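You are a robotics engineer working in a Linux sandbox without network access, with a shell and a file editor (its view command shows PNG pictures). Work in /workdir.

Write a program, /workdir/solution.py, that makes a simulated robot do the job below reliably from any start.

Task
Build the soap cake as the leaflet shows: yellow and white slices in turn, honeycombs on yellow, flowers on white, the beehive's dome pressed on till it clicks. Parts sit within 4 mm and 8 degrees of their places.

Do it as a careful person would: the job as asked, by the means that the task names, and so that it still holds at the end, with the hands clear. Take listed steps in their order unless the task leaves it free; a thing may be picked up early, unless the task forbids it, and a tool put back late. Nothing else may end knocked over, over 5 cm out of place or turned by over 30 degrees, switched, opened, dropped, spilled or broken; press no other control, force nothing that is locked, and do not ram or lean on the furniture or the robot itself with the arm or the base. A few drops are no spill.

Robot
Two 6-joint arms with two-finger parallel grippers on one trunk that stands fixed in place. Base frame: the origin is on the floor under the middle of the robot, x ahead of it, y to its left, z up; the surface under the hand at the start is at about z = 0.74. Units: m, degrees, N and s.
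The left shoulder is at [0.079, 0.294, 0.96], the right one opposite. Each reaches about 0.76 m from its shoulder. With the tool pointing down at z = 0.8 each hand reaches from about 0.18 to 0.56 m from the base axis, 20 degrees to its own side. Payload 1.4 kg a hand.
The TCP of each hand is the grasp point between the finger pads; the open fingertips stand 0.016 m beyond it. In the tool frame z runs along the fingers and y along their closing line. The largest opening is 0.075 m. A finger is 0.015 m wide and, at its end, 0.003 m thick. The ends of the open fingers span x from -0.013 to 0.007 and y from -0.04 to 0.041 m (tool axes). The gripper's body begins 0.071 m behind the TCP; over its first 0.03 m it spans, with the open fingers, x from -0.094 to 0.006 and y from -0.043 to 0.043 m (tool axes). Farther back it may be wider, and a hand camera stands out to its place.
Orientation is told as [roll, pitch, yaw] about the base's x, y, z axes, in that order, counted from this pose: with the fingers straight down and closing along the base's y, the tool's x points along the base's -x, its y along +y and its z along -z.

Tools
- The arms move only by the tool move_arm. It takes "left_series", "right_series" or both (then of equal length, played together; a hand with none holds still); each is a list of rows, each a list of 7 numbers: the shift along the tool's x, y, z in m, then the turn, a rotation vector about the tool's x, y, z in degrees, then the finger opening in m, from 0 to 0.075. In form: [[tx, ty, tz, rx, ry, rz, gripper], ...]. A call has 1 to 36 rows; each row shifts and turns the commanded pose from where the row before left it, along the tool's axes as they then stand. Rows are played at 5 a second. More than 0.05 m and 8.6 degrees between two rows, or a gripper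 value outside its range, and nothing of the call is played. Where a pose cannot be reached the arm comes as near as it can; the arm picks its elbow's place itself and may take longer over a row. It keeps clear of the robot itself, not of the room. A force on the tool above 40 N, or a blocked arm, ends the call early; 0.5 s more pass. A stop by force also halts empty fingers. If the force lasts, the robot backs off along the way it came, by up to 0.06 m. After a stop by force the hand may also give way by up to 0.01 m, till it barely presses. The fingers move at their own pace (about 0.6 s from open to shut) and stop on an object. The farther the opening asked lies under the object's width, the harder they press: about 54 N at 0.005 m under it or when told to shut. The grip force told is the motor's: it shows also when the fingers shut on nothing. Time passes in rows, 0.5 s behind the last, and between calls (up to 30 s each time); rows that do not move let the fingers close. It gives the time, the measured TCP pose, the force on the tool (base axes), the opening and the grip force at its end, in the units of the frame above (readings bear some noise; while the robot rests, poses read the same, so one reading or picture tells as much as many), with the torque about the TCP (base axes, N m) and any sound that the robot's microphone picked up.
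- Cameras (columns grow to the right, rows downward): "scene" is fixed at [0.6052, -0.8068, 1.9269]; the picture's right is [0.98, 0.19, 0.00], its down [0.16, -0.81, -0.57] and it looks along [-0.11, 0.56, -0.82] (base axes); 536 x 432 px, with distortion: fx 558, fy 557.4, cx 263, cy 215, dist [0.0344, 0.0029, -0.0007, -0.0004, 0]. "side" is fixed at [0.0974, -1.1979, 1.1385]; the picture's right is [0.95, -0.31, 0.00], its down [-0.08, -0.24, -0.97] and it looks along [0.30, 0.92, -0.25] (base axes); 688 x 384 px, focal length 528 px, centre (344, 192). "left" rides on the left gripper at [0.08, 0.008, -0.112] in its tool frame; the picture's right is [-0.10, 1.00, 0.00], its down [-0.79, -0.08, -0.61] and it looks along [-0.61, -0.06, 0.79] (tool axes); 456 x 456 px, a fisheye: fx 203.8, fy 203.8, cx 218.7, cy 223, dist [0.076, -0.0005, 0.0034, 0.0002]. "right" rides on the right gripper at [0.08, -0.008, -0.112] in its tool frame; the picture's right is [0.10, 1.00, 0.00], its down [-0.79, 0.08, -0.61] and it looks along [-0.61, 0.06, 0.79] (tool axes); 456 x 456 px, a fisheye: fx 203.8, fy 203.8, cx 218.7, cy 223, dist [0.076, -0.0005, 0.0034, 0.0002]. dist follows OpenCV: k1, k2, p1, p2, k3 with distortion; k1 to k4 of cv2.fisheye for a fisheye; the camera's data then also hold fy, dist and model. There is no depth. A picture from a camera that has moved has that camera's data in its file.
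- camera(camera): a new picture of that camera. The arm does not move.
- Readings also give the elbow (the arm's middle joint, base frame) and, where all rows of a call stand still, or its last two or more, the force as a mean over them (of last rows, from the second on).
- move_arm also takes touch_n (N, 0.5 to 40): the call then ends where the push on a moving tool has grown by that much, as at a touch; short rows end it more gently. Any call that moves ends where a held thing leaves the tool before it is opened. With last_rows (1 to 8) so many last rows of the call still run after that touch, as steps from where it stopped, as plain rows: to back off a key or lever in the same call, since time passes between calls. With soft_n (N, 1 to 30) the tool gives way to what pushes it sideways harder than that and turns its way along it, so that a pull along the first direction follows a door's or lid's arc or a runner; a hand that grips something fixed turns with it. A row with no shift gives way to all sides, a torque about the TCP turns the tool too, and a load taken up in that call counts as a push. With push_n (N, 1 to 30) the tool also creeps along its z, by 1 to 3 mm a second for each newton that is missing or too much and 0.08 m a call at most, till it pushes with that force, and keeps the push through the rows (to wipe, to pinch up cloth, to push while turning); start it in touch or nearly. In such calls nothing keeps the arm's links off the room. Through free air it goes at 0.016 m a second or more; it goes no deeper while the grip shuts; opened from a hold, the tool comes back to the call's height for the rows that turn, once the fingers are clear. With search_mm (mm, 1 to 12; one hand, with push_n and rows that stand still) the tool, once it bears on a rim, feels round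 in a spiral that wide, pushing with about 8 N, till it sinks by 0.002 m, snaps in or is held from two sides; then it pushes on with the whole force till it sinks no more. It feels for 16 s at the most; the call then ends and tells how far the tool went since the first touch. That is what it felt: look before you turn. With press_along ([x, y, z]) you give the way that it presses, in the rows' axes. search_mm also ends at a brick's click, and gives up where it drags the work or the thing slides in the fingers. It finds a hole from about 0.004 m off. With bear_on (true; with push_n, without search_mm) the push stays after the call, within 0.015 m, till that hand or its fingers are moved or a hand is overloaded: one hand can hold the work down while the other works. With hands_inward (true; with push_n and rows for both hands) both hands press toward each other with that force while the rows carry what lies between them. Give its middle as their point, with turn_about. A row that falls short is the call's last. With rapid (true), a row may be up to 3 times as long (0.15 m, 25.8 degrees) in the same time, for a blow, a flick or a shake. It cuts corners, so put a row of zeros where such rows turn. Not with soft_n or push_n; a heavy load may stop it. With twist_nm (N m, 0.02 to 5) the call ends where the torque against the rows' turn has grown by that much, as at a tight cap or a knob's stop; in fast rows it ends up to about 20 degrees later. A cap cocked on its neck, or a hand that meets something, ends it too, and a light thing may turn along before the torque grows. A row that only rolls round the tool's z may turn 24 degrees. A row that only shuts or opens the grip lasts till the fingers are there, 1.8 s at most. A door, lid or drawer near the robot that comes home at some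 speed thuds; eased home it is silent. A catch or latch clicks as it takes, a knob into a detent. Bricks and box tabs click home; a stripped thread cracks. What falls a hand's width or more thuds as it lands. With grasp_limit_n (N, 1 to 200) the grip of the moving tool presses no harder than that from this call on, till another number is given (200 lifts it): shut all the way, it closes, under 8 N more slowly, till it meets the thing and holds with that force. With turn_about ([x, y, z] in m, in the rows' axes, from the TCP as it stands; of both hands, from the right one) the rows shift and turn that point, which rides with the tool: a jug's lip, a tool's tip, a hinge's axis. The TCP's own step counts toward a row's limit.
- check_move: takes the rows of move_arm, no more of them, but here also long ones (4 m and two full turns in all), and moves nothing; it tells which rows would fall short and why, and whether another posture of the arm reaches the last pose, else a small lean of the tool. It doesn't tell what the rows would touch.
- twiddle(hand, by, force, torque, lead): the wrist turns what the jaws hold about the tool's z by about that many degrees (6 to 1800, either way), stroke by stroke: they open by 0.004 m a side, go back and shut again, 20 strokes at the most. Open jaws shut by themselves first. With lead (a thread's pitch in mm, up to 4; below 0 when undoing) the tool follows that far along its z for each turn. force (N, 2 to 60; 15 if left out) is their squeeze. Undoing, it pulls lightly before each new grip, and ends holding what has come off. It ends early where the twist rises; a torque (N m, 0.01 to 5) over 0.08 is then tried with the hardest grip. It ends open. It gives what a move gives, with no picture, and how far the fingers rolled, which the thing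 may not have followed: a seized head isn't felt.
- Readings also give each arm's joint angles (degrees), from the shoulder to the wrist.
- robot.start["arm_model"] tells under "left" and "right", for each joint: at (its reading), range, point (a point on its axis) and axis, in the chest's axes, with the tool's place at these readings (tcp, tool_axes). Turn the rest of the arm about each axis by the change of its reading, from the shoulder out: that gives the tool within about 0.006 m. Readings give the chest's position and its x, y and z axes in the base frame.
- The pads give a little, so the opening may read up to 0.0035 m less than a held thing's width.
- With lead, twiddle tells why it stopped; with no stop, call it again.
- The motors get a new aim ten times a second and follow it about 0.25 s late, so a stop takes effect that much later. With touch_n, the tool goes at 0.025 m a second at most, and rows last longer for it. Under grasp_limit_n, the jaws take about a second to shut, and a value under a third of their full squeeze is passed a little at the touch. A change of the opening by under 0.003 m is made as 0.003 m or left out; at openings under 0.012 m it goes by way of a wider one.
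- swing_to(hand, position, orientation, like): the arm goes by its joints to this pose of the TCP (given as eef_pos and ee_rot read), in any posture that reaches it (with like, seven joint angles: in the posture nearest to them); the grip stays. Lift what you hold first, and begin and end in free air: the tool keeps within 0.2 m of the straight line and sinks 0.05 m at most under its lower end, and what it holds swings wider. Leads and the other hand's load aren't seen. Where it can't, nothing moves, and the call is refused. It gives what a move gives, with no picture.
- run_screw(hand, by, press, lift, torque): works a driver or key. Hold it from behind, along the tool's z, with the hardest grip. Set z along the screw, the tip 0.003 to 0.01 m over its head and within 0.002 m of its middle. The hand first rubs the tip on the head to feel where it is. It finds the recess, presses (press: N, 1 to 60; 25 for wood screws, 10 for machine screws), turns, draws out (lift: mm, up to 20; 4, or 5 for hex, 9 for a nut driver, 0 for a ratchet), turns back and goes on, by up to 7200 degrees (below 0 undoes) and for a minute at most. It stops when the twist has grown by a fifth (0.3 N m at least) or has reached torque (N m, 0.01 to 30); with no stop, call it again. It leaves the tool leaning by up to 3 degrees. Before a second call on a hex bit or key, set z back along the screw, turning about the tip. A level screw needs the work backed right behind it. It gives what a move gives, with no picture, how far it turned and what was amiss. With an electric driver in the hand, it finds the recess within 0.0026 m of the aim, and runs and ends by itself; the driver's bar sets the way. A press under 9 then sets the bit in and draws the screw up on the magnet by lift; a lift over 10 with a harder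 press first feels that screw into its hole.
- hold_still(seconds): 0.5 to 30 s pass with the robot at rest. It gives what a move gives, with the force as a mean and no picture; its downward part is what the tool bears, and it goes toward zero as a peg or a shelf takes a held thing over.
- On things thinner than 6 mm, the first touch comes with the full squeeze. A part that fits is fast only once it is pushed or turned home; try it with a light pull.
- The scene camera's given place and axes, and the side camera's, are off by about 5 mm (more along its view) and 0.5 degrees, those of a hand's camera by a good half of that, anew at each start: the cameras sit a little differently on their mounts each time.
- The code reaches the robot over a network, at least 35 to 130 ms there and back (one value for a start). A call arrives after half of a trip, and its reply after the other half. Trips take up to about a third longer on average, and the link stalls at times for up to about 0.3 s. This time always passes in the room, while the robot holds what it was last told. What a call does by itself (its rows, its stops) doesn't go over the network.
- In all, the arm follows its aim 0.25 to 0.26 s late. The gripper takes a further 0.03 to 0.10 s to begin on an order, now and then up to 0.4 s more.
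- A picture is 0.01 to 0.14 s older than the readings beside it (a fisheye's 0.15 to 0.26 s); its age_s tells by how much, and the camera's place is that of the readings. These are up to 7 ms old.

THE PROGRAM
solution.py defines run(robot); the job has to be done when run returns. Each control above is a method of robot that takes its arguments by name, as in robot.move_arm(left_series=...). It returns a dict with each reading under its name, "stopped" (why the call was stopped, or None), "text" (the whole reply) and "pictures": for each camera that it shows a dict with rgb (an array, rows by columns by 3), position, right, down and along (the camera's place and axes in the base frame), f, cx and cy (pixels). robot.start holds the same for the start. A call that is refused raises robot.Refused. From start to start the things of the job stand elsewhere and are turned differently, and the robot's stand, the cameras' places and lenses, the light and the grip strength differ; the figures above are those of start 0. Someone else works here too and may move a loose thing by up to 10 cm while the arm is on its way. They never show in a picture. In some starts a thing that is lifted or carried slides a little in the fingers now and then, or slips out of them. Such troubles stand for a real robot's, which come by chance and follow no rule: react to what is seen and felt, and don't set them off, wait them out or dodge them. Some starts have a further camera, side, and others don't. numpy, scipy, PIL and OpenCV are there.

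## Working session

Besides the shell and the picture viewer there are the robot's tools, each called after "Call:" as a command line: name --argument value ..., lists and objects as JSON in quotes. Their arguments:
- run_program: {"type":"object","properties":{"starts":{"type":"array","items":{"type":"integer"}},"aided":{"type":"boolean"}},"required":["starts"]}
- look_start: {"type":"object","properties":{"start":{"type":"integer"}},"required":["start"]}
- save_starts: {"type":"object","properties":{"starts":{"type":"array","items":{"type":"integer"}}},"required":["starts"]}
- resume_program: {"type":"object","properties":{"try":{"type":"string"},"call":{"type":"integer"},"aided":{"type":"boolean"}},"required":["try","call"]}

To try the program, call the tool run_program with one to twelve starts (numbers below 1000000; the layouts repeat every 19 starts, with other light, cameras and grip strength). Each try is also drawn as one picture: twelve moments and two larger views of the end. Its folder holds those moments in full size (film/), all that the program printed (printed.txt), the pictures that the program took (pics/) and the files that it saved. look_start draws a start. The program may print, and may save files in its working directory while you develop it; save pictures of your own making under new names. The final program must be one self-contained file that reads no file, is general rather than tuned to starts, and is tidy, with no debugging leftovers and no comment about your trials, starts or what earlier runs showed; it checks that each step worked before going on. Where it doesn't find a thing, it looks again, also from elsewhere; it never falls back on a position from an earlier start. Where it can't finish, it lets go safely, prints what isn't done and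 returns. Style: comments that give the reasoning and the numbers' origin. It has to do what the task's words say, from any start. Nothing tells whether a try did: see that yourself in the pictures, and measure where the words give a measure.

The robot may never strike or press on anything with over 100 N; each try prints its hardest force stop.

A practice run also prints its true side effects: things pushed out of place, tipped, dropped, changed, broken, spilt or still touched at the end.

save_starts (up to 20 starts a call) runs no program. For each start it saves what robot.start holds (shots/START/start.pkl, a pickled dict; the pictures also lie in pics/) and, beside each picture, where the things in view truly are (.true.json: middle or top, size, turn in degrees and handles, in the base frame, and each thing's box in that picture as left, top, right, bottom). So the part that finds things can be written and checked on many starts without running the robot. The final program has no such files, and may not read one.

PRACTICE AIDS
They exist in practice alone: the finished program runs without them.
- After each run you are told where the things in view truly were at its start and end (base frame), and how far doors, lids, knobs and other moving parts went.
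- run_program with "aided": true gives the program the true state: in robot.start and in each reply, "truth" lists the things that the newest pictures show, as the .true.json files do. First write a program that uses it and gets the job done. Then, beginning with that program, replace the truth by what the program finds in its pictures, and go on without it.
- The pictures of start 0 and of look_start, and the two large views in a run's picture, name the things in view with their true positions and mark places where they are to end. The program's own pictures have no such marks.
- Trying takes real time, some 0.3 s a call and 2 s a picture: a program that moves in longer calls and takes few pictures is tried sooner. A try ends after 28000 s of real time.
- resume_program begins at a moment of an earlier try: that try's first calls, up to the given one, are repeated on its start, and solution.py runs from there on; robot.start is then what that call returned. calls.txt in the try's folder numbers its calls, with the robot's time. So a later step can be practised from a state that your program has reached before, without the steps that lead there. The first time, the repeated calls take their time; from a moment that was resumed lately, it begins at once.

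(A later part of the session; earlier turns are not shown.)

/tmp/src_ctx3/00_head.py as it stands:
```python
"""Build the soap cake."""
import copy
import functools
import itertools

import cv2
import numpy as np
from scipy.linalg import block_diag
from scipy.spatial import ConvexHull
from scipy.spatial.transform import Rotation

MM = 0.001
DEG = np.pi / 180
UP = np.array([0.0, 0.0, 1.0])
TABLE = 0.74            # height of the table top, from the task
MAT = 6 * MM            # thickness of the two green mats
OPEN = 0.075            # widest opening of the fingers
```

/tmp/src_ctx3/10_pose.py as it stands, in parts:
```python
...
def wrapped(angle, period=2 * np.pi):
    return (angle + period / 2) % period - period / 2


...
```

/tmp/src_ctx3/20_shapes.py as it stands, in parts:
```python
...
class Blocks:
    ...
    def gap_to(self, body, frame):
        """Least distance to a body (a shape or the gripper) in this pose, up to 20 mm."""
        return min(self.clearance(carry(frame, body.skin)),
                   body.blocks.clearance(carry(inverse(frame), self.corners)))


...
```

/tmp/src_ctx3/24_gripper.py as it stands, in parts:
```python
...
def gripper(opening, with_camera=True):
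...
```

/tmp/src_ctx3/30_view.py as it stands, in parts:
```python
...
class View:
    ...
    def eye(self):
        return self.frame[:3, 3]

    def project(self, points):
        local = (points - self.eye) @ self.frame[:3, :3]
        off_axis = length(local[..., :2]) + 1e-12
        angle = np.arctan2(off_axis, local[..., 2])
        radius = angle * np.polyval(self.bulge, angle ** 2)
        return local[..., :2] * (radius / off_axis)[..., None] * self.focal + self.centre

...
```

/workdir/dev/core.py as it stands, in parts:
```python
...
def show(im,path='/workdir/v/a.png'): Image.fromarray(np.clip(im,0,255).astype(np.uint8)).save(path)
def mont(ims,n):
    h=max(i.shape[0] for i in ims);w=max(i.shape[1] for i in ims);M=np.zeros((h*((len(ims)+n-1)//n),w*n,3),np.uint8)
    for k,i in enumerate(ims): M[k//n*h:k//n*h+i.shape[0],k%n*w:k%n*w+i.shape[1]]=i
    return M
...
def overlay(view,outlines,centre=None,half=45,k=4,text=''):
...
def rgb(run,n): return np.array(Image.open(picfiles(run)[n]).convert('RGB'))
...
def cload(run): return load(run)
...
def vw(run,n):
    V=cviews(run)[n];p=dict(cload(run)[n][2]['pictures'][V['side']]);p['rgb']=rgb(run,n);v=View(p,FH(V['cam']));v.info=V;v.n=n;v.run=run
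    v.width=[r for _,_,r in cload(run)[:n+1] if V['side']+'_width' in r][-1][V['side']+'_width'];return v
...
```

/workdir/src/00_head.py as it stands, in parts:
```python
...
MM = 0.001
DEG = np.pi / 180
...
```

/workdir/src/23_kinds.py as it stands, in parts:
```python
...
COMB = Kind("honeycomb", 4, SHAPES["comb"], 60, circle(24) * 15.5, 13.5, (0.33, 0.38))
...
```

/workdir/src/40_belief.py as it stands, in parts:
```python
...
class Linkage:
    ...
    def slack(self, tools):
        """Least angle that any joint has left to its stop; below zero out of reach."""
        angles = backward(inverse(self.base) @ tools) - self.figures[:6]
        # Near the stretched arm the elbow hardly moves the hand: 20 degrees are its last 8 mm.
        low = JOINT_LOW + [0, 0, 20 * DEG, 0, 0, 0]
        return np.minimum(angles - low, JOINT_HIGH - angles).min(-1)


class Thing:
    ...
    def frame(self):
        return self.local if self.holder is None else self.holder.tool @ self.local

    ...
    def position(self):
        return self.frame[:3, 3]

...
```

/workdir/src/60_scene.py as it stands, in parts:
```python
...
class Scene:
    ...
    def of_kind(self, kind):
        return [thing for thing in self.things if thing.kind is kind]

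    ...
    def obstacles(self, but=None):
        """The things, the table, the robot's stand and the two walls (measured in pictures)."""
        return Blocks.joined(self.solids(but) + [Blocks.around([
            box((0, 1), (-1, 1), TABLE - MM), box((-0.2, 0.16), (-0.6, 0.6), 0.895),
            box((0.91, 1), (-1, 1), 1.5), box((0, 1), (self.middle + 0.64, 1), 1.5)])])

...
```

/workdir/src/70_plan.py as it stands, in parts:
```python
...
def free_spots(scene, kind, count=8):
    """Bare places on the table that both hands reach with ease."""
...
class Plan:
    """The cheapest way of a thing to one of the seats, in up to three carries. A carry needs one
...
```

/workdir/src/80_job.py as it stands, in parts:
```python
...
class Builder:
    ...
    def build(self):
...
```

View /workdir/v/a.png

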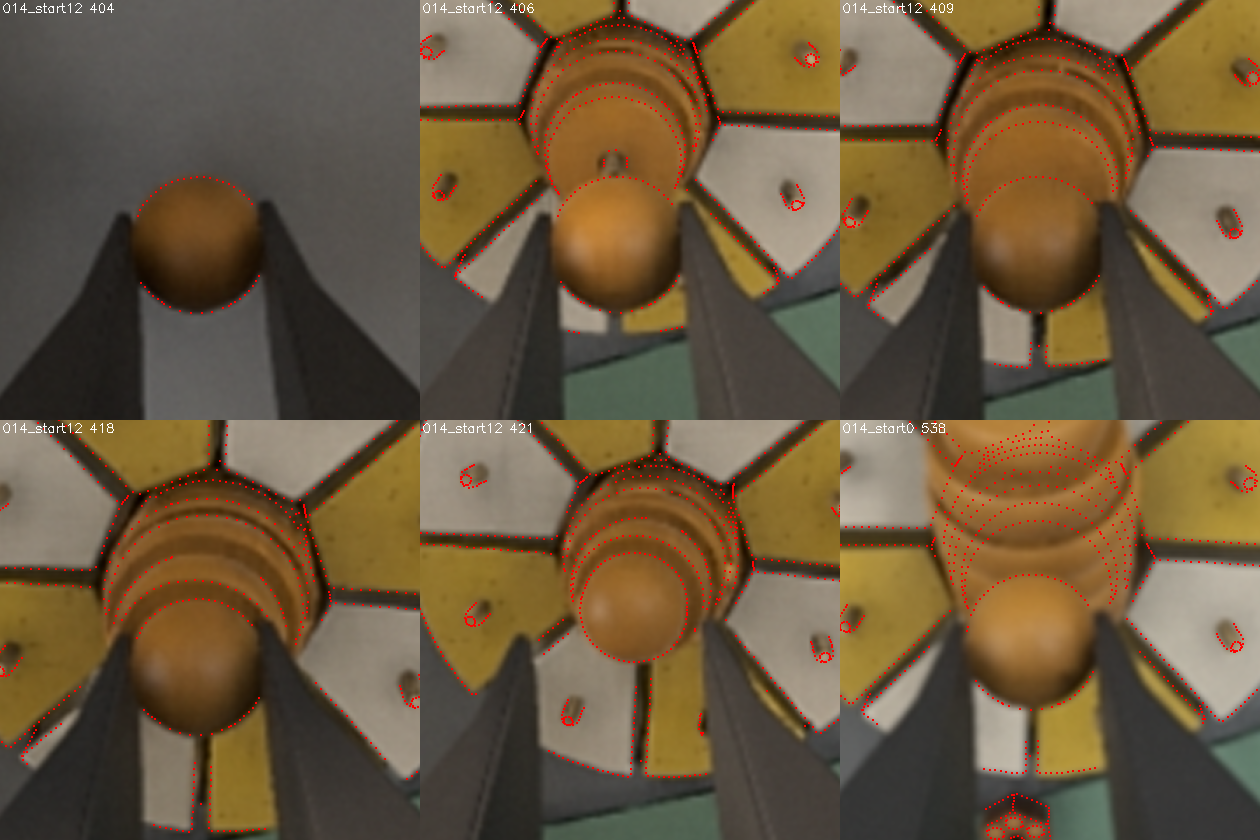

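```bash
cd /workdir/dev && cat >> core.py <<'EOF'
class Stop(BaseException): pass
class Replay:
    class Refused(Exception): pass
    def __init__(s,run,upto=None): s.run=run;s.log=cload(run);s.start=s.log[0][2];s.n=0;s.upto=upto or len(s.log)-1
    def __getattr__(s,name):
        def f(**kw):
            if s.n>=s.upto or s.log[s.n+1][0]!=name: raise Stop(s.n,name)
            s.n+=1;r=dict(s.log[s.n][2])
            if name=='camera': r['pictures']={k:{**p,'rgb':rgb(s.run,s.n)} for k,p in r['pictures'].items()}
            return r
        return f
def rerun(run,upto=None):
    b=Builder(Replay(run,upto))
    try: b.build()
    except Stop as e: print('stopped at',e.args)
    return b
EOF
cat > t2.py <<'EOF'
from core import *
b=rerun('014_start12',529);seat=b.seats[12];th=[t for t in b.scene.of_kind(COMB) if t.position[2]<.76][0]
p=Plan(b.scene,th,[seat]);print(p.cost,[s.frame[:2,3] for s in free_spots(b.scene,COMB)])
def table(place):
  for o,(h,hold) in enumerate(p.options):
    T=p.frames[place]@hold.tool;sl=h.slack(T)/DEG
    if sl>1: print(h.side[0],'h %4.0f t %3.0f sl %3.0f gap %.1f'%(wrapped(np.arctan2(-T[0,1],T[1,1]))/DEG,np.arcsin(T[2,0])/-DEG,sl,p.obstacles.gap_to(gripper(40),T)/MM),end=' | ')
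table(0);print('\n');table(1)
EOF
time python t2.py
```

```text
no hold takes the honeycomb to its place
stopped at (529, 'move_arm')
inf [array([0.24, 0.  ]), array([0.28, 0.  ]), array([0.32, 0.  ]), array([ 0.36, -0.02]), array([0.26, 0.04]), array([ 0.26, -0.04]), array([0.3 , 0.04]), array([ 0.3 , -0.04])]
l h  -25 t  24 sl   4 gap -81.7 | l h  -25 t  32 sl  21 gap -92.7 | l h  -25 t  40 sl  33 gap -104.8 | l h  -25 t  48 sl  41 gap -116.4 | l h  -25 t  56 sl  44 gap -117.6 | l h  -25 t  64 sl  38 gap -115.6 | l h -145 t  56 sl   4 gap -13.8 | l h -145 t  64 sl   5 gap -34.5 | l h  -85 t  24 sl  20 gap -5.0 | l h  -85 t  32 sl  38 gap -6.0 | l h  -85 t  40 sl  52 gap -7.0 | l h  -85 t  48 sl  62 gap -7.8 | l h  -85 t  56 sl  57 gap -14.1 | l h  -85 t  64 sl  41 gap -34.7 | r h  -25 t -16 sl  36 gap -12.5 | r h  -25 t  -8 sl  29 gap -24.6 | r h  -25 t   0 sl  23 gap -37.8 | r h  -25 t   8 sl  17 gap -52.6 | r h  -25 t  16 sl  12 gap -69.2 | r h  -25 t  24 sl   7 gap -81.7 | r h  -25 t  32 sl   4 gap -92.7 | r h  -25 t  40 sl   2 gap -104.8 | r h  -25 t  48 sl   2 gap -116.4 | r h  -25 t  56 sl   5 gap -117.6 | r h  -25 t  64 sl   6 gap -115.6 | r h   35 t -16 sl  41 gap -12.0 | r h   35 t  -8 sl  33 gap -24.4 | r h   35 t  -0 sl  25 gap -37.4 | r h   35 t   8 sl  17 gap -52.0 | r h   35 t  16 sl  10 gap -65.6 | r h   35 t  24 sl   2 gap -75.4 | r h   95 t -16 sl  28 gap -10.6 | r h   95 t  -8 sl  23 gap -9.6 | r h   95 t  -0 sl  19 gap -8.5 | r h   95 t   8 sl  16 gap -7.5 | r h   95 t  16 sl  14 gap -6.4 | r h   95 t  24 sl  13 gap -5.2 | r h   95 t  32 sl  14 gap -3.9 | r h   95 t  40 sl  10 gap -2.6 | r h  155 t -16 sl   4 gap -76.0 | r h  155 t  -8 sl   4 gap -65.6 | r h  -85 t -16 sl  15 gap 0.3 | r h  -85 t  -8 sl  14 gap -0.6 | r h  -85 t   0 sl  14 gap -1.5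 | r h  -85 t   8 sl  15 gap -2.7 | r h  -85 t  16 sl  12 gap -3.9 | r h  -85 t  24 sl   3 gap -5.0 | 

l h   -1 t  24 sl  21 gap 3.4 | l h   -1 t  32 sl  38 gap 3.4 | l h   -1 t  40 sl  51 gap 1.9 | l h   -1 t  48 sl  61 gap -5.8 | l h   -1 t  56 sl  62 gap -10.6 | l h   -1 t  64 sl  56 gap -10.9 | l h  -61 t  24 sl  18 gap -0.4 | l h  -61 t  32 sl  35 gap -3.5 | l h  -61 t  40 sl  47 gap -2.7 | l h  -61 t  48 sl  57 gap -2.8 | l h  -61 t  56 sl  53 gap -2.5 | l h  -61 t  64 sl  48 gap -4.5 | r h   -1 t  40 sl  19 gap 1.9 | r h   -1 t  48 sl  34 gap -5.8 | r h   -1 t  56 sl  44 gap -10.6 | r h   -1 t  64 sl  48 gap -10.9 | r h   59 t  32 sl   8 gap -1.3 | r h   59 t  40 sl  29 gap -0.8 | r h   59 t  48 sl  43 gap -1.3 | r h   59 t  56 sl  54 gap -3.6 | r h   59 t  64 sl  60 gap -4.6 | 
real	1m19.566s
user	1m35.216s
sys	0m0.965s
```

```bash
cd /workdir/dev && cat > t3.py <<'EOF'
from core import *
def boxlines(x0,x1,y0,y1,z0,z1):
    L=[]
    for z in (z0,z1):
        L.append(np.linspace([x1,y0,z],[x1,y1,z],200))
        for y in (y0,y1): L.append(np.linspace([x0,y,z],[x1,y,z],60))
    return np.vstack(L)
if __name__=='__main__':
  ims=[]
  for run,ns in (('014_start12',(336,360,504,396)),):
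    for n in ns:
        v=vw(run,n);P=boxlines(-.2,.16,-.6,.6,.74,.895);px=v.project(P);ok=(P-v.eye)@v.frame[:3,2]>-.05
        ims.append(overlay(v,[px[ok]],(228,228),228,1.3,'%d %s'%(n,v.eye.round(2))))
  show(mont(ims,2))
EOF
python t3.py
```

```text
(no output)
```

```bash
cd /workdir; wc -l src/*.py dev/*.py; cat mk.sh; ls
```

```text
    20 src/00_head.py
   161 src/10_pose.py
   136 src/20_shapes.py
    58 src/22_parts.py
    40 src/23_kinds.py
    52 src/24_gripper.py
    32 src/25_holds.py
   226 src/30_view.py
    60 src/35_topmap.py
   183 src/40_belief.py
   144 src/50_hand.py
   201 src/60_scene.py
   141 src/70_plan.py
   266 src/80_job.py
    37 dev/base0.py
    68 dev/base1.py
    46 dev/cam.py
   119 dev/core.py
    30 dev/e0.py
    57 dev/e1.py
    38 dev/e2.py
    23 dev/e3.py
    13 dev/e4.py
    19 dev/e5.py
    15 dev/e6.py
    28 dev/f1.py
    19 dev/f10.py
    21 dev/f11.py
    11 dev/f12.py
    41 dev/f13.py
    18 dev/f2.py
    22 dev/f3.py
    14 dev/f4.py
    11 dev/f5.py
    21 dev/f6.py
    14 dev/f7.py
     9 dev/f8.py
    11 dev/f9.py
    20 dev/j1.py
    27 dev/k0.py
    31 dev/kin.py
    17 dev/ld.py
    33 dev/parfit.py
    14 dev/plot.py
    65 dev/rec.py
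     5 dev/setg.py
     7 dev/sh.py
    10 dev/t1.py
     8 dev/t2.py
    14 dev/t3.py
    17 dev/x_fr.py
     0 dev/x_none.py
    18 dev/x_survey.py
     2 dev/x_sv.py
  2713 total
#!/bin/bash
# mk.sh [dev files...] : builds solution.py
cd /workdir; cat src/*.py > solution.py
if [ $# -gt 0 ]; then sed -i 's/^def run(robot):/def job(robot):/' solution.py; for f in "$@"; do cat dev/$f >> solution.py; done; cat dev/rec.py >> solution.py; fi
python -c "import ast;ast.parse(open('solution.py').read())" && wc -l solution.py
dev
mk.sh
pics
runs
shots
solution.py
src
start0
tab.py
v
```

View /workdir/v/a.png

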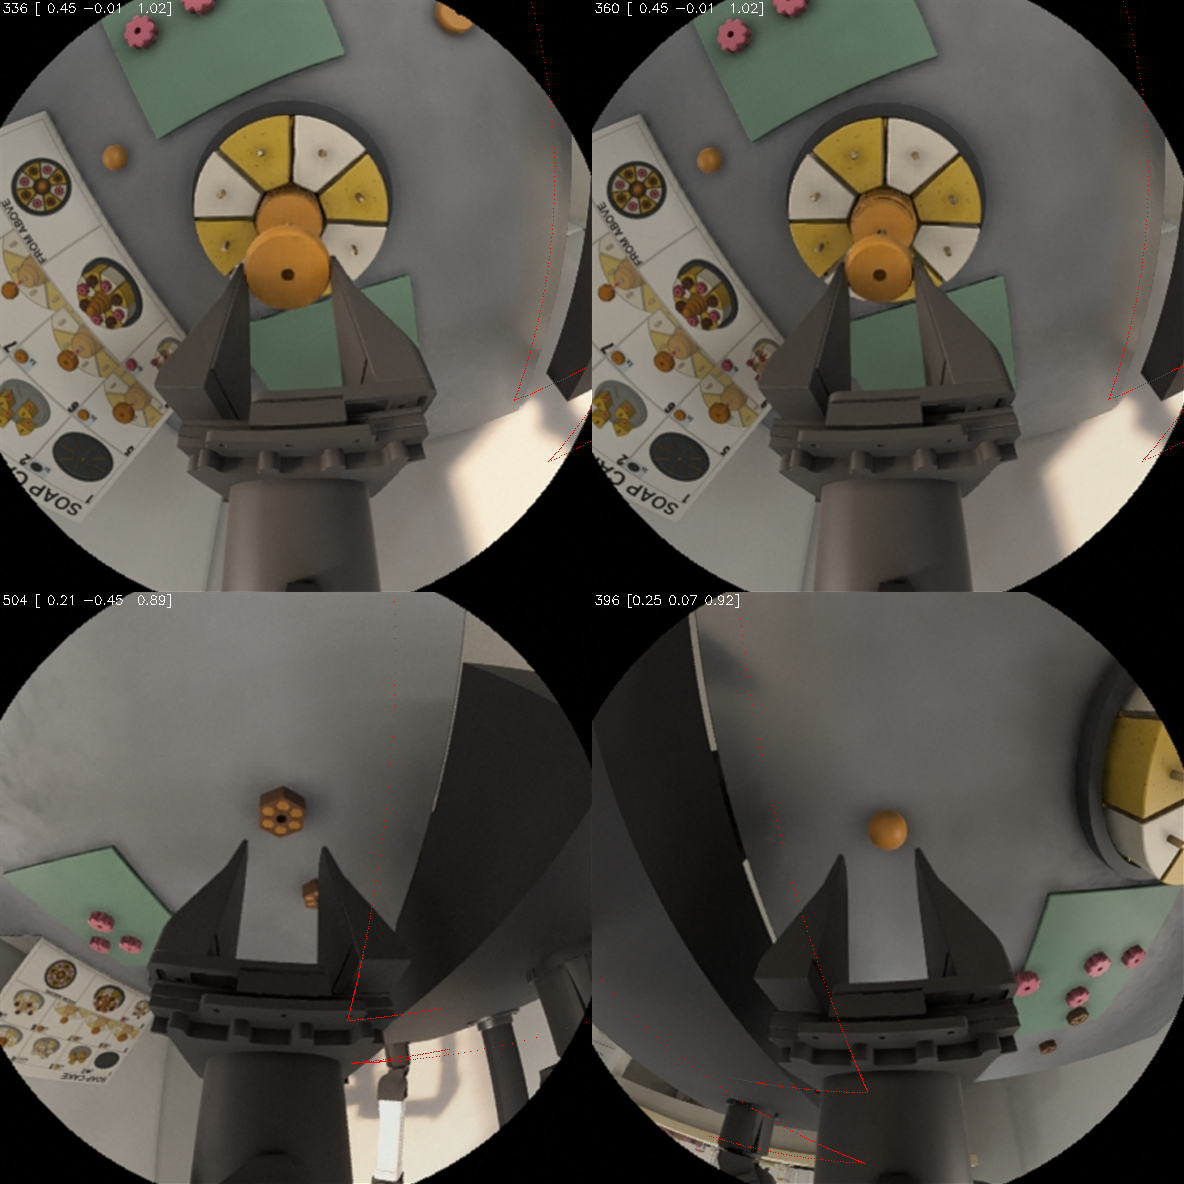

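```bash
cd /workdir; cat src/00_head.py src/10_pose.py src/20_shapes.py src/22_parts.py
```

```text
"""Build the soap cake."""
import contextlib
import copy
import functools
import itertools

import cv2
import numpy as np
from scipy.linalg import block_diag
from scipy.spatial import ConvexHull
from scipy.spatial.transform import Rotation

MM = 0.001
DEG = np.pi / 180
UP = np.array([0.0, 0.0, 1.0])
TABLE = 0.74            # height of the table top, from the task
MAT = 6 * MM            # thickness of the two green mats
OPEN = 0.075            # widest opening of the fingers


# ---------------------------------------------------------------------------------------------
# Poses are 4 x 4 matrices. A twist is a small turn (rad) and a shift (m) of a named point.
# ---------------------------------------------------------------------------------------------

def turn(vector):
    return cv2.Rodrigues(np.asarray(vector, float))[0]


def pose(position=(0, 0, 0), rotation=np.eye(3)):
    result = np.eye(4)
    result[:3, :3], result[:3, 3] = rotation, position
    return result


def flat_pose(position, yaw=0.0):
    return pose(position, turn(UP * yaw))


def inverse(frame):
    return pose(-frame[:3, :3].T @ frame[:3, 3], frame[:3, :3].T)


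def carry(frame, points):
    return np.asarray(points) @ frame[:3, :3].T + frame[:3, 3]


def shifted(frame, shift):
    return pose(frame[:3, 3] + shift, frame[:3, :3])


def raised(frame, height):
    return shifted(frame, UP * height)


def nudged(frame, twist):
    return pose(frame[:3, 3] + twist[3:], turn(twist[:3]) @ frame[:3, :3])


def twist_between(start, end):
    rotation = Rotation.from_matrix(end[:3, :3] @ start[:3, :3].T)
    return np.r_[rotation.as_rotvec(), end[:3, 3] - start[:3, 3]]


def squared(axes):
    """The rotation nearest to three rounded axes."""
    left, _, right = np.linalg.svd(np.array(axes, float).T)
    return left @ right


def spread(degrees, millimetres):
    """Covariance of a twist, from one deviation or three for its turn and for its shift."""
    return np.diag(np.r_[np.ones(3) * degrees * DEG, np.ones(3) * millimetres * MM] ** 2)


def lever(offset):
    """Matrix that tells a twist at a point that lies `offset` farther on."""
    result = np.eye(6)
    result[3:, :3] = np.cross(np.eye(3), offset).T
    return result


def twist_axes(rotation):
    """Matrix that tells a twist, given in these axes, in the outer axes."""
    return np.kron(np.eye(2), rotation)


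def yaw_of(frame):
    return np.arctan2(frame[1, 0], frame[0, 0])


def lean_of(frames):
    return np.arccos(np.clip(frames[..., 2, 2], -1, 1))


def wrapped(angle, period=2 * np.pi):
    return (angle + period / 2) % period - period / 2


def length(vectors):
    return np.linalg.norm(vectors, axis=-1)


def unit(vectors):
    return vectors / (length(vectors)[..., None] + 1e-12)


def polar(radius, angles):
    return np.stack([radius * np.cos(angles), radius * np.sin(angles)], -1)


def circle(count, phase=0.0):
    return polar(1.0, phase + np.arange(count) * 2 * np.pi / count)


# ---------------------------------------------------------------------------------------------
# One arm, in a frame at shoulder height over its first axis. The figures are those of
# robot.start["arm_model"] with the upper arm upright, the forearm level and the tool down.
# ---------------------------------------------------------------------------------------------

DOWN = np.diag([-1.0, 1.0, -1.0])
JOINT_POINTS = np.array([[0, 0, 0], [0.02, 0, 0], [0.02, 0, 0.264],
                         [0.265, 0, 0.324], [0.265, 0, 0.25], [0.265, 0, 0.25]])
JOINT_AXES = np.array([[0, 0, 1.0], [0, 1, 0], [0, 1, 0], [0, 1, 0], [-1, 0, 0], [0, 0, -1]])
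TOOL_AT_REST = pose([0.221, 0, 0.0837], DOWN)
WRIST_IN_TOOL = np.array([-0.044, 0, -0.1663])
UPPER_ARM, WRIST_LINK = 0.264, 0.074
FOREARM, FOREARM_BEND = np.hypot(0.245, 0.06), np.arctan2(0.245, 0.06)
# The elbow's lower bound is where the arm is stretched; the others are the joints' ranges.
JOINT_LOW = np.array([-148, -88, -FOREARM_BEND / DEG, -178, -88, -118]) * DEG
JOINT_HIGH = np.array([148, 118, 85, -2, 88, 118]) * DEG


def tool_axes(heading, tilt):
    """Fingers that close level and lean from straight down by `tilt` toward `heading`."""
    return turn(UP * heading) @ turn([0, -tilt, 0]) @ DOWN


def forward(angles):
    """Tool pose, and a point and the direction of each joint's axis."""
    frame, points, axes = np.eye(4), [], []
    for point, axis, angle in zip(JOINT_POINTS, JOINT_AXES, angles):
        points.append(carry(frame, point))
        axes.append(frame[:3, :3] @ axis)
        rotation = turn(axis * angle)
        frame = frame @ pose(point - rotation @ point, rotation)
    return frame @ TOOL_AT_REST, np.array(points), np.array(axes)


def joint_twists(points, axes, at):
    return np.vstack([axes.T, np.cross(axes, at - points).T])


def backward(tools):
    """Joint angles for tool poses; beyond the arm's length, those of the stretched arm. The last
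    two axes meet in the wrist point, which lies in the plane of the three parallel joints."""
    x, y, z = np.moveaxis(tools[..., :3, :] @ np.r_[WRIST_IN_TOOL, 1], -1, 0)
    swivel = np.arctan2(y, x)
    rest = np.moveaxis(tools[..., :3, :3] * DOWN.diagonal(), (-2, -1), (0, 1))
    ahead = np.cos(swivel) * rest[0] + np.sin(swivel) * rest[1]
    aside = np.cos(swivel) * rest[1] - np.sin(swivel) * rest[0]
    pitch = np.arctan2(ahead[2], rest[2, 2])
    bend, roll = np.arcsin(np.clip(aside[2], -1, 1)), -np.arctan2(aside[0], aside[1])
    out = np.hypot(x, y) + WRIST_LINK * np.sin(pitch) - JOINT_POINTS[1, 0]
    high = z + WRIST_LINK * np.cos(pitch)
    cosine = (out ** 2 + high ** 2 - UPPER_ARM ** 2 - FOREARM ** 2) / (2 * UPPER_ARM * FOREARM)
    fold = np.arccos(np.clip(cosine, -1, 1))
    shoulder = np.arctan2(out, high) - np.arctan2(FOREARM * np.sin(fold),
                                                  UPPER_ARM + FOREARM * np.cos(fold))
    elbow = fold - FOREARM_BEND
    return np.stack([swivel, shoulder, elbow, pitch - shoulder - elbow, bend, roll], -1)


def weight_torques(tool, points, axes):
    """Rough gravity torque (N m) at each joint; only its course over postures matters."""
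    middles = [points[1:3].mean(0), points[2:4].mean(0), points[4] + 0.05 * tool[:3, 2]]
    torques = np.zeros(6)
    for middle, weight, last in zip(middles, (14.0, 10.0, 10.0), (2, 3, 5)):
        torques[:last] += (axes[:last] * np.cross(middle - points[:last], -UP * weight)).sum(1)
    return torques


# ---------------------------------------------------------------------------------------------
# Shapes: the edges that a camera sees, and convex blocks that hide things and take up room.
# ---------------------------------------------------------------------------------------------

PLANES = 16     # every block is kept as this many planes, so that blocks can be stacked


class Blocks:
    """Convex blocks: the planes round each, a ball that holds each, and all their corners."""

    def __init__(self, planes, middles, radii, corners):
        self.planes, self.middles, self.radii, self.corners = planes, middles, radii, corners

    @staticmethod
    def around(point_sets):
        planes, middles, radii = [], [], []
        for points in point_sets:
            faces = np.unique(ConvexHull(points).equations.round(6), axis=0)
            planes.append(faces[np.arange(PLANES) % len(faces)])
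            middles.append((points.min(0) + points.max(0)) / 2)
            radii.append(length(points - middles[-1]).max())
        return Blocks(np.array(planes), np.array(middles), np.array(radii), np.vstack(point_sets))

    @staticmethod
    def joined(groups):
        return Blocks(*(np.concatenate([getattr(group, name) for group in groups])
                        for name in ("planes", "middles", "radii", "corners")))

    def placed(self, frame):
        return Blocks(self.planes @ inverse(frame), carry(frame, self.middles), self.radii,
                      carry(frame, self.corners))

    def hide(self, eye, points, margin):
        """For each point and block: does the block, widened by margin, lie before the point?"""
        hidden = np.zeros((len(points), len(self.radii)), bool)
        sight, far = unit(points - eye), length(points - eye)
        along = sight @ (self.middles - eye).T
        aside = length(self.middles - eye) ** 2 - along ** 2
        near = (aside < (self.radii + margin) ** 2) & (along - self.radii < far[:, None])
        ray, block = np.nonzero(near)
        planes = self.planes[block]
        height = planes[..., :3] @ eye + planes[..., 3] - margin * length(planes[..., :2])
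        rate = (planes[..., :3] * sight[ray, None]).sum(-1) + 1e-12
        enters = np.where(rate < 0, -height / rate, 0).max(1)
        leaves = np.where(rate > 0, -height / rate, 9).min(1)
        hidden[ray, block] = enters < np.minimum(leaves, far[ray] - 2 * margin - MM)
        return hidden

    def clearance(self, points, enough=20 * MM):
        """Least distance from the points to any block (below zero inside), up to `enough`."""
        rough = length(points[:, None] - self.middles) - self.radii
        point, block = np.nonzero(rough < enough)
        planes = self.planes[block]
        heights = (planes[..., :3] * points[point, None]).sum(-1) + planes[..., 3]
        return heights.max(1).min(initial=enough)

    def gap_to(self, body, frame):
        """Least distance to a body (a shape or the gripper) in this pose, up to 20 mm."""
        return min(self.clearance(carry(frame, body.skin)),
                   body.blocks.clearance(carry(inverse(frame), self.corners)))


def prism(outline, low, high):
    return np.array([[x, y, z] for x, y in outline for z in (low, high)], float)


class Shape:
    """Edge samples and blocks of one kind of thing. Sizes are given in mm."""
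    SPACING = 2.5       # about 3 pixels at the distance of the fingertips
    CREASE = 52 * DEG   # blunter edges show only where they form the outline

    def __init__(self):
        self.samples, self.corners = [], []

    def line(self, start, end, faces=None, need=1, ridge=False, block=-1):
        """An edge between two faces. It shows when at least `need` of them face the camera; with
        need 0, when just one does."""
        start, end = np.asarray(start, float), np.asarray(end, float)
        faces = np.array([UP, -UP] if faces is None else faces)
        count = int(np.ceil(length(end - start) / self.SPACING))
        for step in range(count):
            point = start + (end - start) * (step + 0.5) / count
            self.samples.append(np.r_[point * MM, (end - start) * MM / count, faces.ravel(),
                                      need, ridge, block])
        return self

    def loft(self, outline, profile, middle=(0, 0), block=None):
        """The outline, scaled and raised along a profile of (scale, height) pairs."""
        rings = np.array([np.c_[outline * scale + middle, np.full(len(outline), height)]
                          for scale, height in profile])
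        ahead = np.roll(rings, -1, 1)
        faces = unit(np.cross(ahead[1:] - rings[:-1], rings[1:] - ahead[:-1]))
        own = -1 if block is None else len(self.corners)

        def edge(start, end, left, right):
            sharp = left @ right < np.cos(self.CREASE)
            hollow = np.cross(left, right) @ (end - start) < 0
            if sharp or not hollow and left @ right < 0.9999:
                self.line(start, end, [left, right], sharp * (1 + hollow), block=own)

        for band, corner in itertools.product(range(len(faces)), range(len(outline))):
            edge(rings[band, corner], rings[band + 1, corner],
                 faces[band, corner - 1], faces[band, corner])
            if band:
                edge(rings[band, corner], ahead[band, corner],
                     faces[band, corner], faces[band - 1, corner])
        if block is not None:
            self.block(block, profile[0][1], profile[-1][1])
        return self

    def lathe(self, profile, count=32):
        widest = max(radius for radius, _ in profile)
        return self.loft(circle(count), profile, block=circle(12) * widest * 1.02)

    def peg(self, radius, foot, top, tip, taper):
        return self.lathe([(radius, foot), (radius, top - taper), (tip, top), (0, top)], 12)

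    def mark(self, outline, height, side=1):
        """An outline drawn on a top face (or, with side -1, on a bottom face)."""
        for start, end in zip(outline, np.roll(outline, -1, 0)):
            self.line([*start, height], [*end, height], [UP * side, UP * side], block=0)
        return self

    def block(self, outline, low, high):
        self.corners.append(prism(outline, low, high) * MM)
        return self

    def done(self):
        data = np.array(self.samples)
        self.points, self.steps, self.left, self.right = np.split(data[:, :12], 4, 1)
        self.need, self.ridge, self.own = data[:, 12], data[:, 13] > 0, data[:, 14].astype(int)
        self.blocks = Blocks.around(self.corners) if self.corners else None
        self.skin, self.height = self.points[::5], self.points[:, 2].max()
        return self


G = dict(off=3.5, floor=14.0, rim=19.0, rin=88.8, rin0=88.8, rout=100.9, rout0=100.4, rib=15.8, cpr=5.08, cpt=3.17, cph=24.3,
         sx0=-30.9, sx1=24.0, sw0=10.05, sw1=30.5, sh=40.2, pegr=3.1, pegt=1.65, pegh=54.0, hole=3.4,
         hr=17.0, ch=13.3, dot=10.2, dotr=4.2, doth=12.3,
         f0=16.05, f1=15.85, f2=14.55, f3=12.4, fb=1., ft=.88, fz=11.6, fk=0.5, fh=13.1,
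         b0=22.0, b1=24.05, bh=14.0, s0=17.3, s1=18.9, s_h=13.8, v0=24.85, v1=27.1, vh=60.0, vs=96.6,
         lw=210., lz=3., lx=139., lh=264., vk=0., spr=3.0, spt=1.9, d0=11.7, d1=13.4, d2=13.4, d3=13.3, d4=11.3, d5=8.4, d6=3.2, dh=19.6)


def barrel(waist, belly, low, high):
    return [(waist + (belly - waist) * np.sin(part * np.pi), low + (high - low) * part)
            for part in (0, 0.2, 0.5, 0.8, 1)]


def make_shapes(g):
    shapes = {}
    shape = Shape().loft(circle(96), [(0, 0), (g['rout0'], 0), (g['rout'], g['rim']), (g['rin'], g['rim']),
                                      (g['rin'], g['floor']), (0, g['floor'])],
                         block=circle(12) * 102)
    shape.corners[0] = prism(circle(12) * 102, 0, g['floor']) * MM
    shape.peg(g['cpr'], g['floor'], g['cph'], g['cpt'], 6)
    for way in circle(8, np.pi / 8):
        shape.line([*way * 39, g['rib']], [*way * 86, g['rib']], ridge=True, block=0)
    for one, other in zip(circle(12), np.roll(circle(12), 1, 0)):
        shape.block([one * 92, one * 103, other * 92, other * 103], g['floor'], g['rim'])
    shapes['plate'] = shape.done()
    angles = np.linspace(-1, 1, 9) * np.arcsin(g['sw1'] / 85)
    outline = np.vstack([[g['sx0'], -g['sw0']], polar(85, angles) + [g['sx1'] - 85, 0], [g['sx0'], g['sw0']]])
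    shapes['slice'] = Shape().loft(outline, [(0, 0), (1, 0), (1, g['sh']), (0, g['sh'])], block=outline).peg(g['pegr'], g['sh'], g['pegh'], g['pegt'], 3).done()
    shape = Shape().loft(circle(6) * g['hr'], [(0, 0), (1, 0), (1, g['ch']), (0, g['ch'])], block=circle(6) * 17)
    for way in circle(6):
        cell = way * g['dot'] + circle(6) * g['dotr']
        for start, end, outward in zip(cell, np.roll(cell, -1, 0), circle(6, np.pi / 6)):
            for side, height in ((1, g['ch']), (-1, g['doth'])):
                shape.line([*start, height], [*end, height], [UP, [*outward * side, 0]], 2, block=0)
    shapes['comb'] = shape.mark(circle(12) * g['hole'], g['ch']).done()
    outline = circle(48) * np.tile([g[k] for k in 'f0 f1 f2 f3 f2 f1'.split()], 8)[:, None]
    shapes['flower'] = Shape().loft(outline, [(0, 0), (g['fb'], 0), (1, g['fz'] + g['fk'] * (g['f0'] - length(outline))), (g['ft'], g['fh']), (0, g['fh'])], block=circle(8) * 17).mark(circle(12) * g['hole'], g['fh']).done()
    for name, a, b, h in (('big', 'b0', 'b1', 'bh'), ('small', 's0', 's1', 's_h')):
        shapes[name] = Shape().lathe([(0, 0), *barrel(g[a], g[b], 0, g[h]), (0, g[h])]).mark(circle(12) * g['hole'], g[h]).done()
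    h = g['vh'] / 4
    shape = Shape()
    for k in range(4):
        shape.lathe([(0, k * h), *barrel(g['v0'] + g['vk'] * (k - 1.5), g['v1'] + g['vk'] * (k - 1.5), k * h, k * h + h)] + [(0, 4 * h)] * (k == 3))
    shape.peg(g['spr'], 4 * h, g['vs'], g['spt'], 3)
    shapes['hive'] = shape.done()
    shapes['dome'] = Shape().lathe([(0, 0)] + [(g[f'd{k}'], z * g['dh']) for k, z in enumerate((0, .15, .35, .55, .75, .9, 1))] + [(0, g['dh'])]).done()
    corners = np.array([(0, -g['lw'], g['lz']), (0, g['lw'], g['lz']), (g['lx'], g['lw'], g['lh']), (g['lx'], -g['lw'], g['lh'])])
    shape = Shape()
    for start, end in zip(corners, np.roll(corners, 1, 0)):
        shape.line(start, end, block=0)
    shape.corners.append(np.vstack([corners, corners * [1, 1, 0]]) * MM)
    shapes['leaflet'] = shape.done()
    return shapes


SHAPES = make_shapes(G)
```

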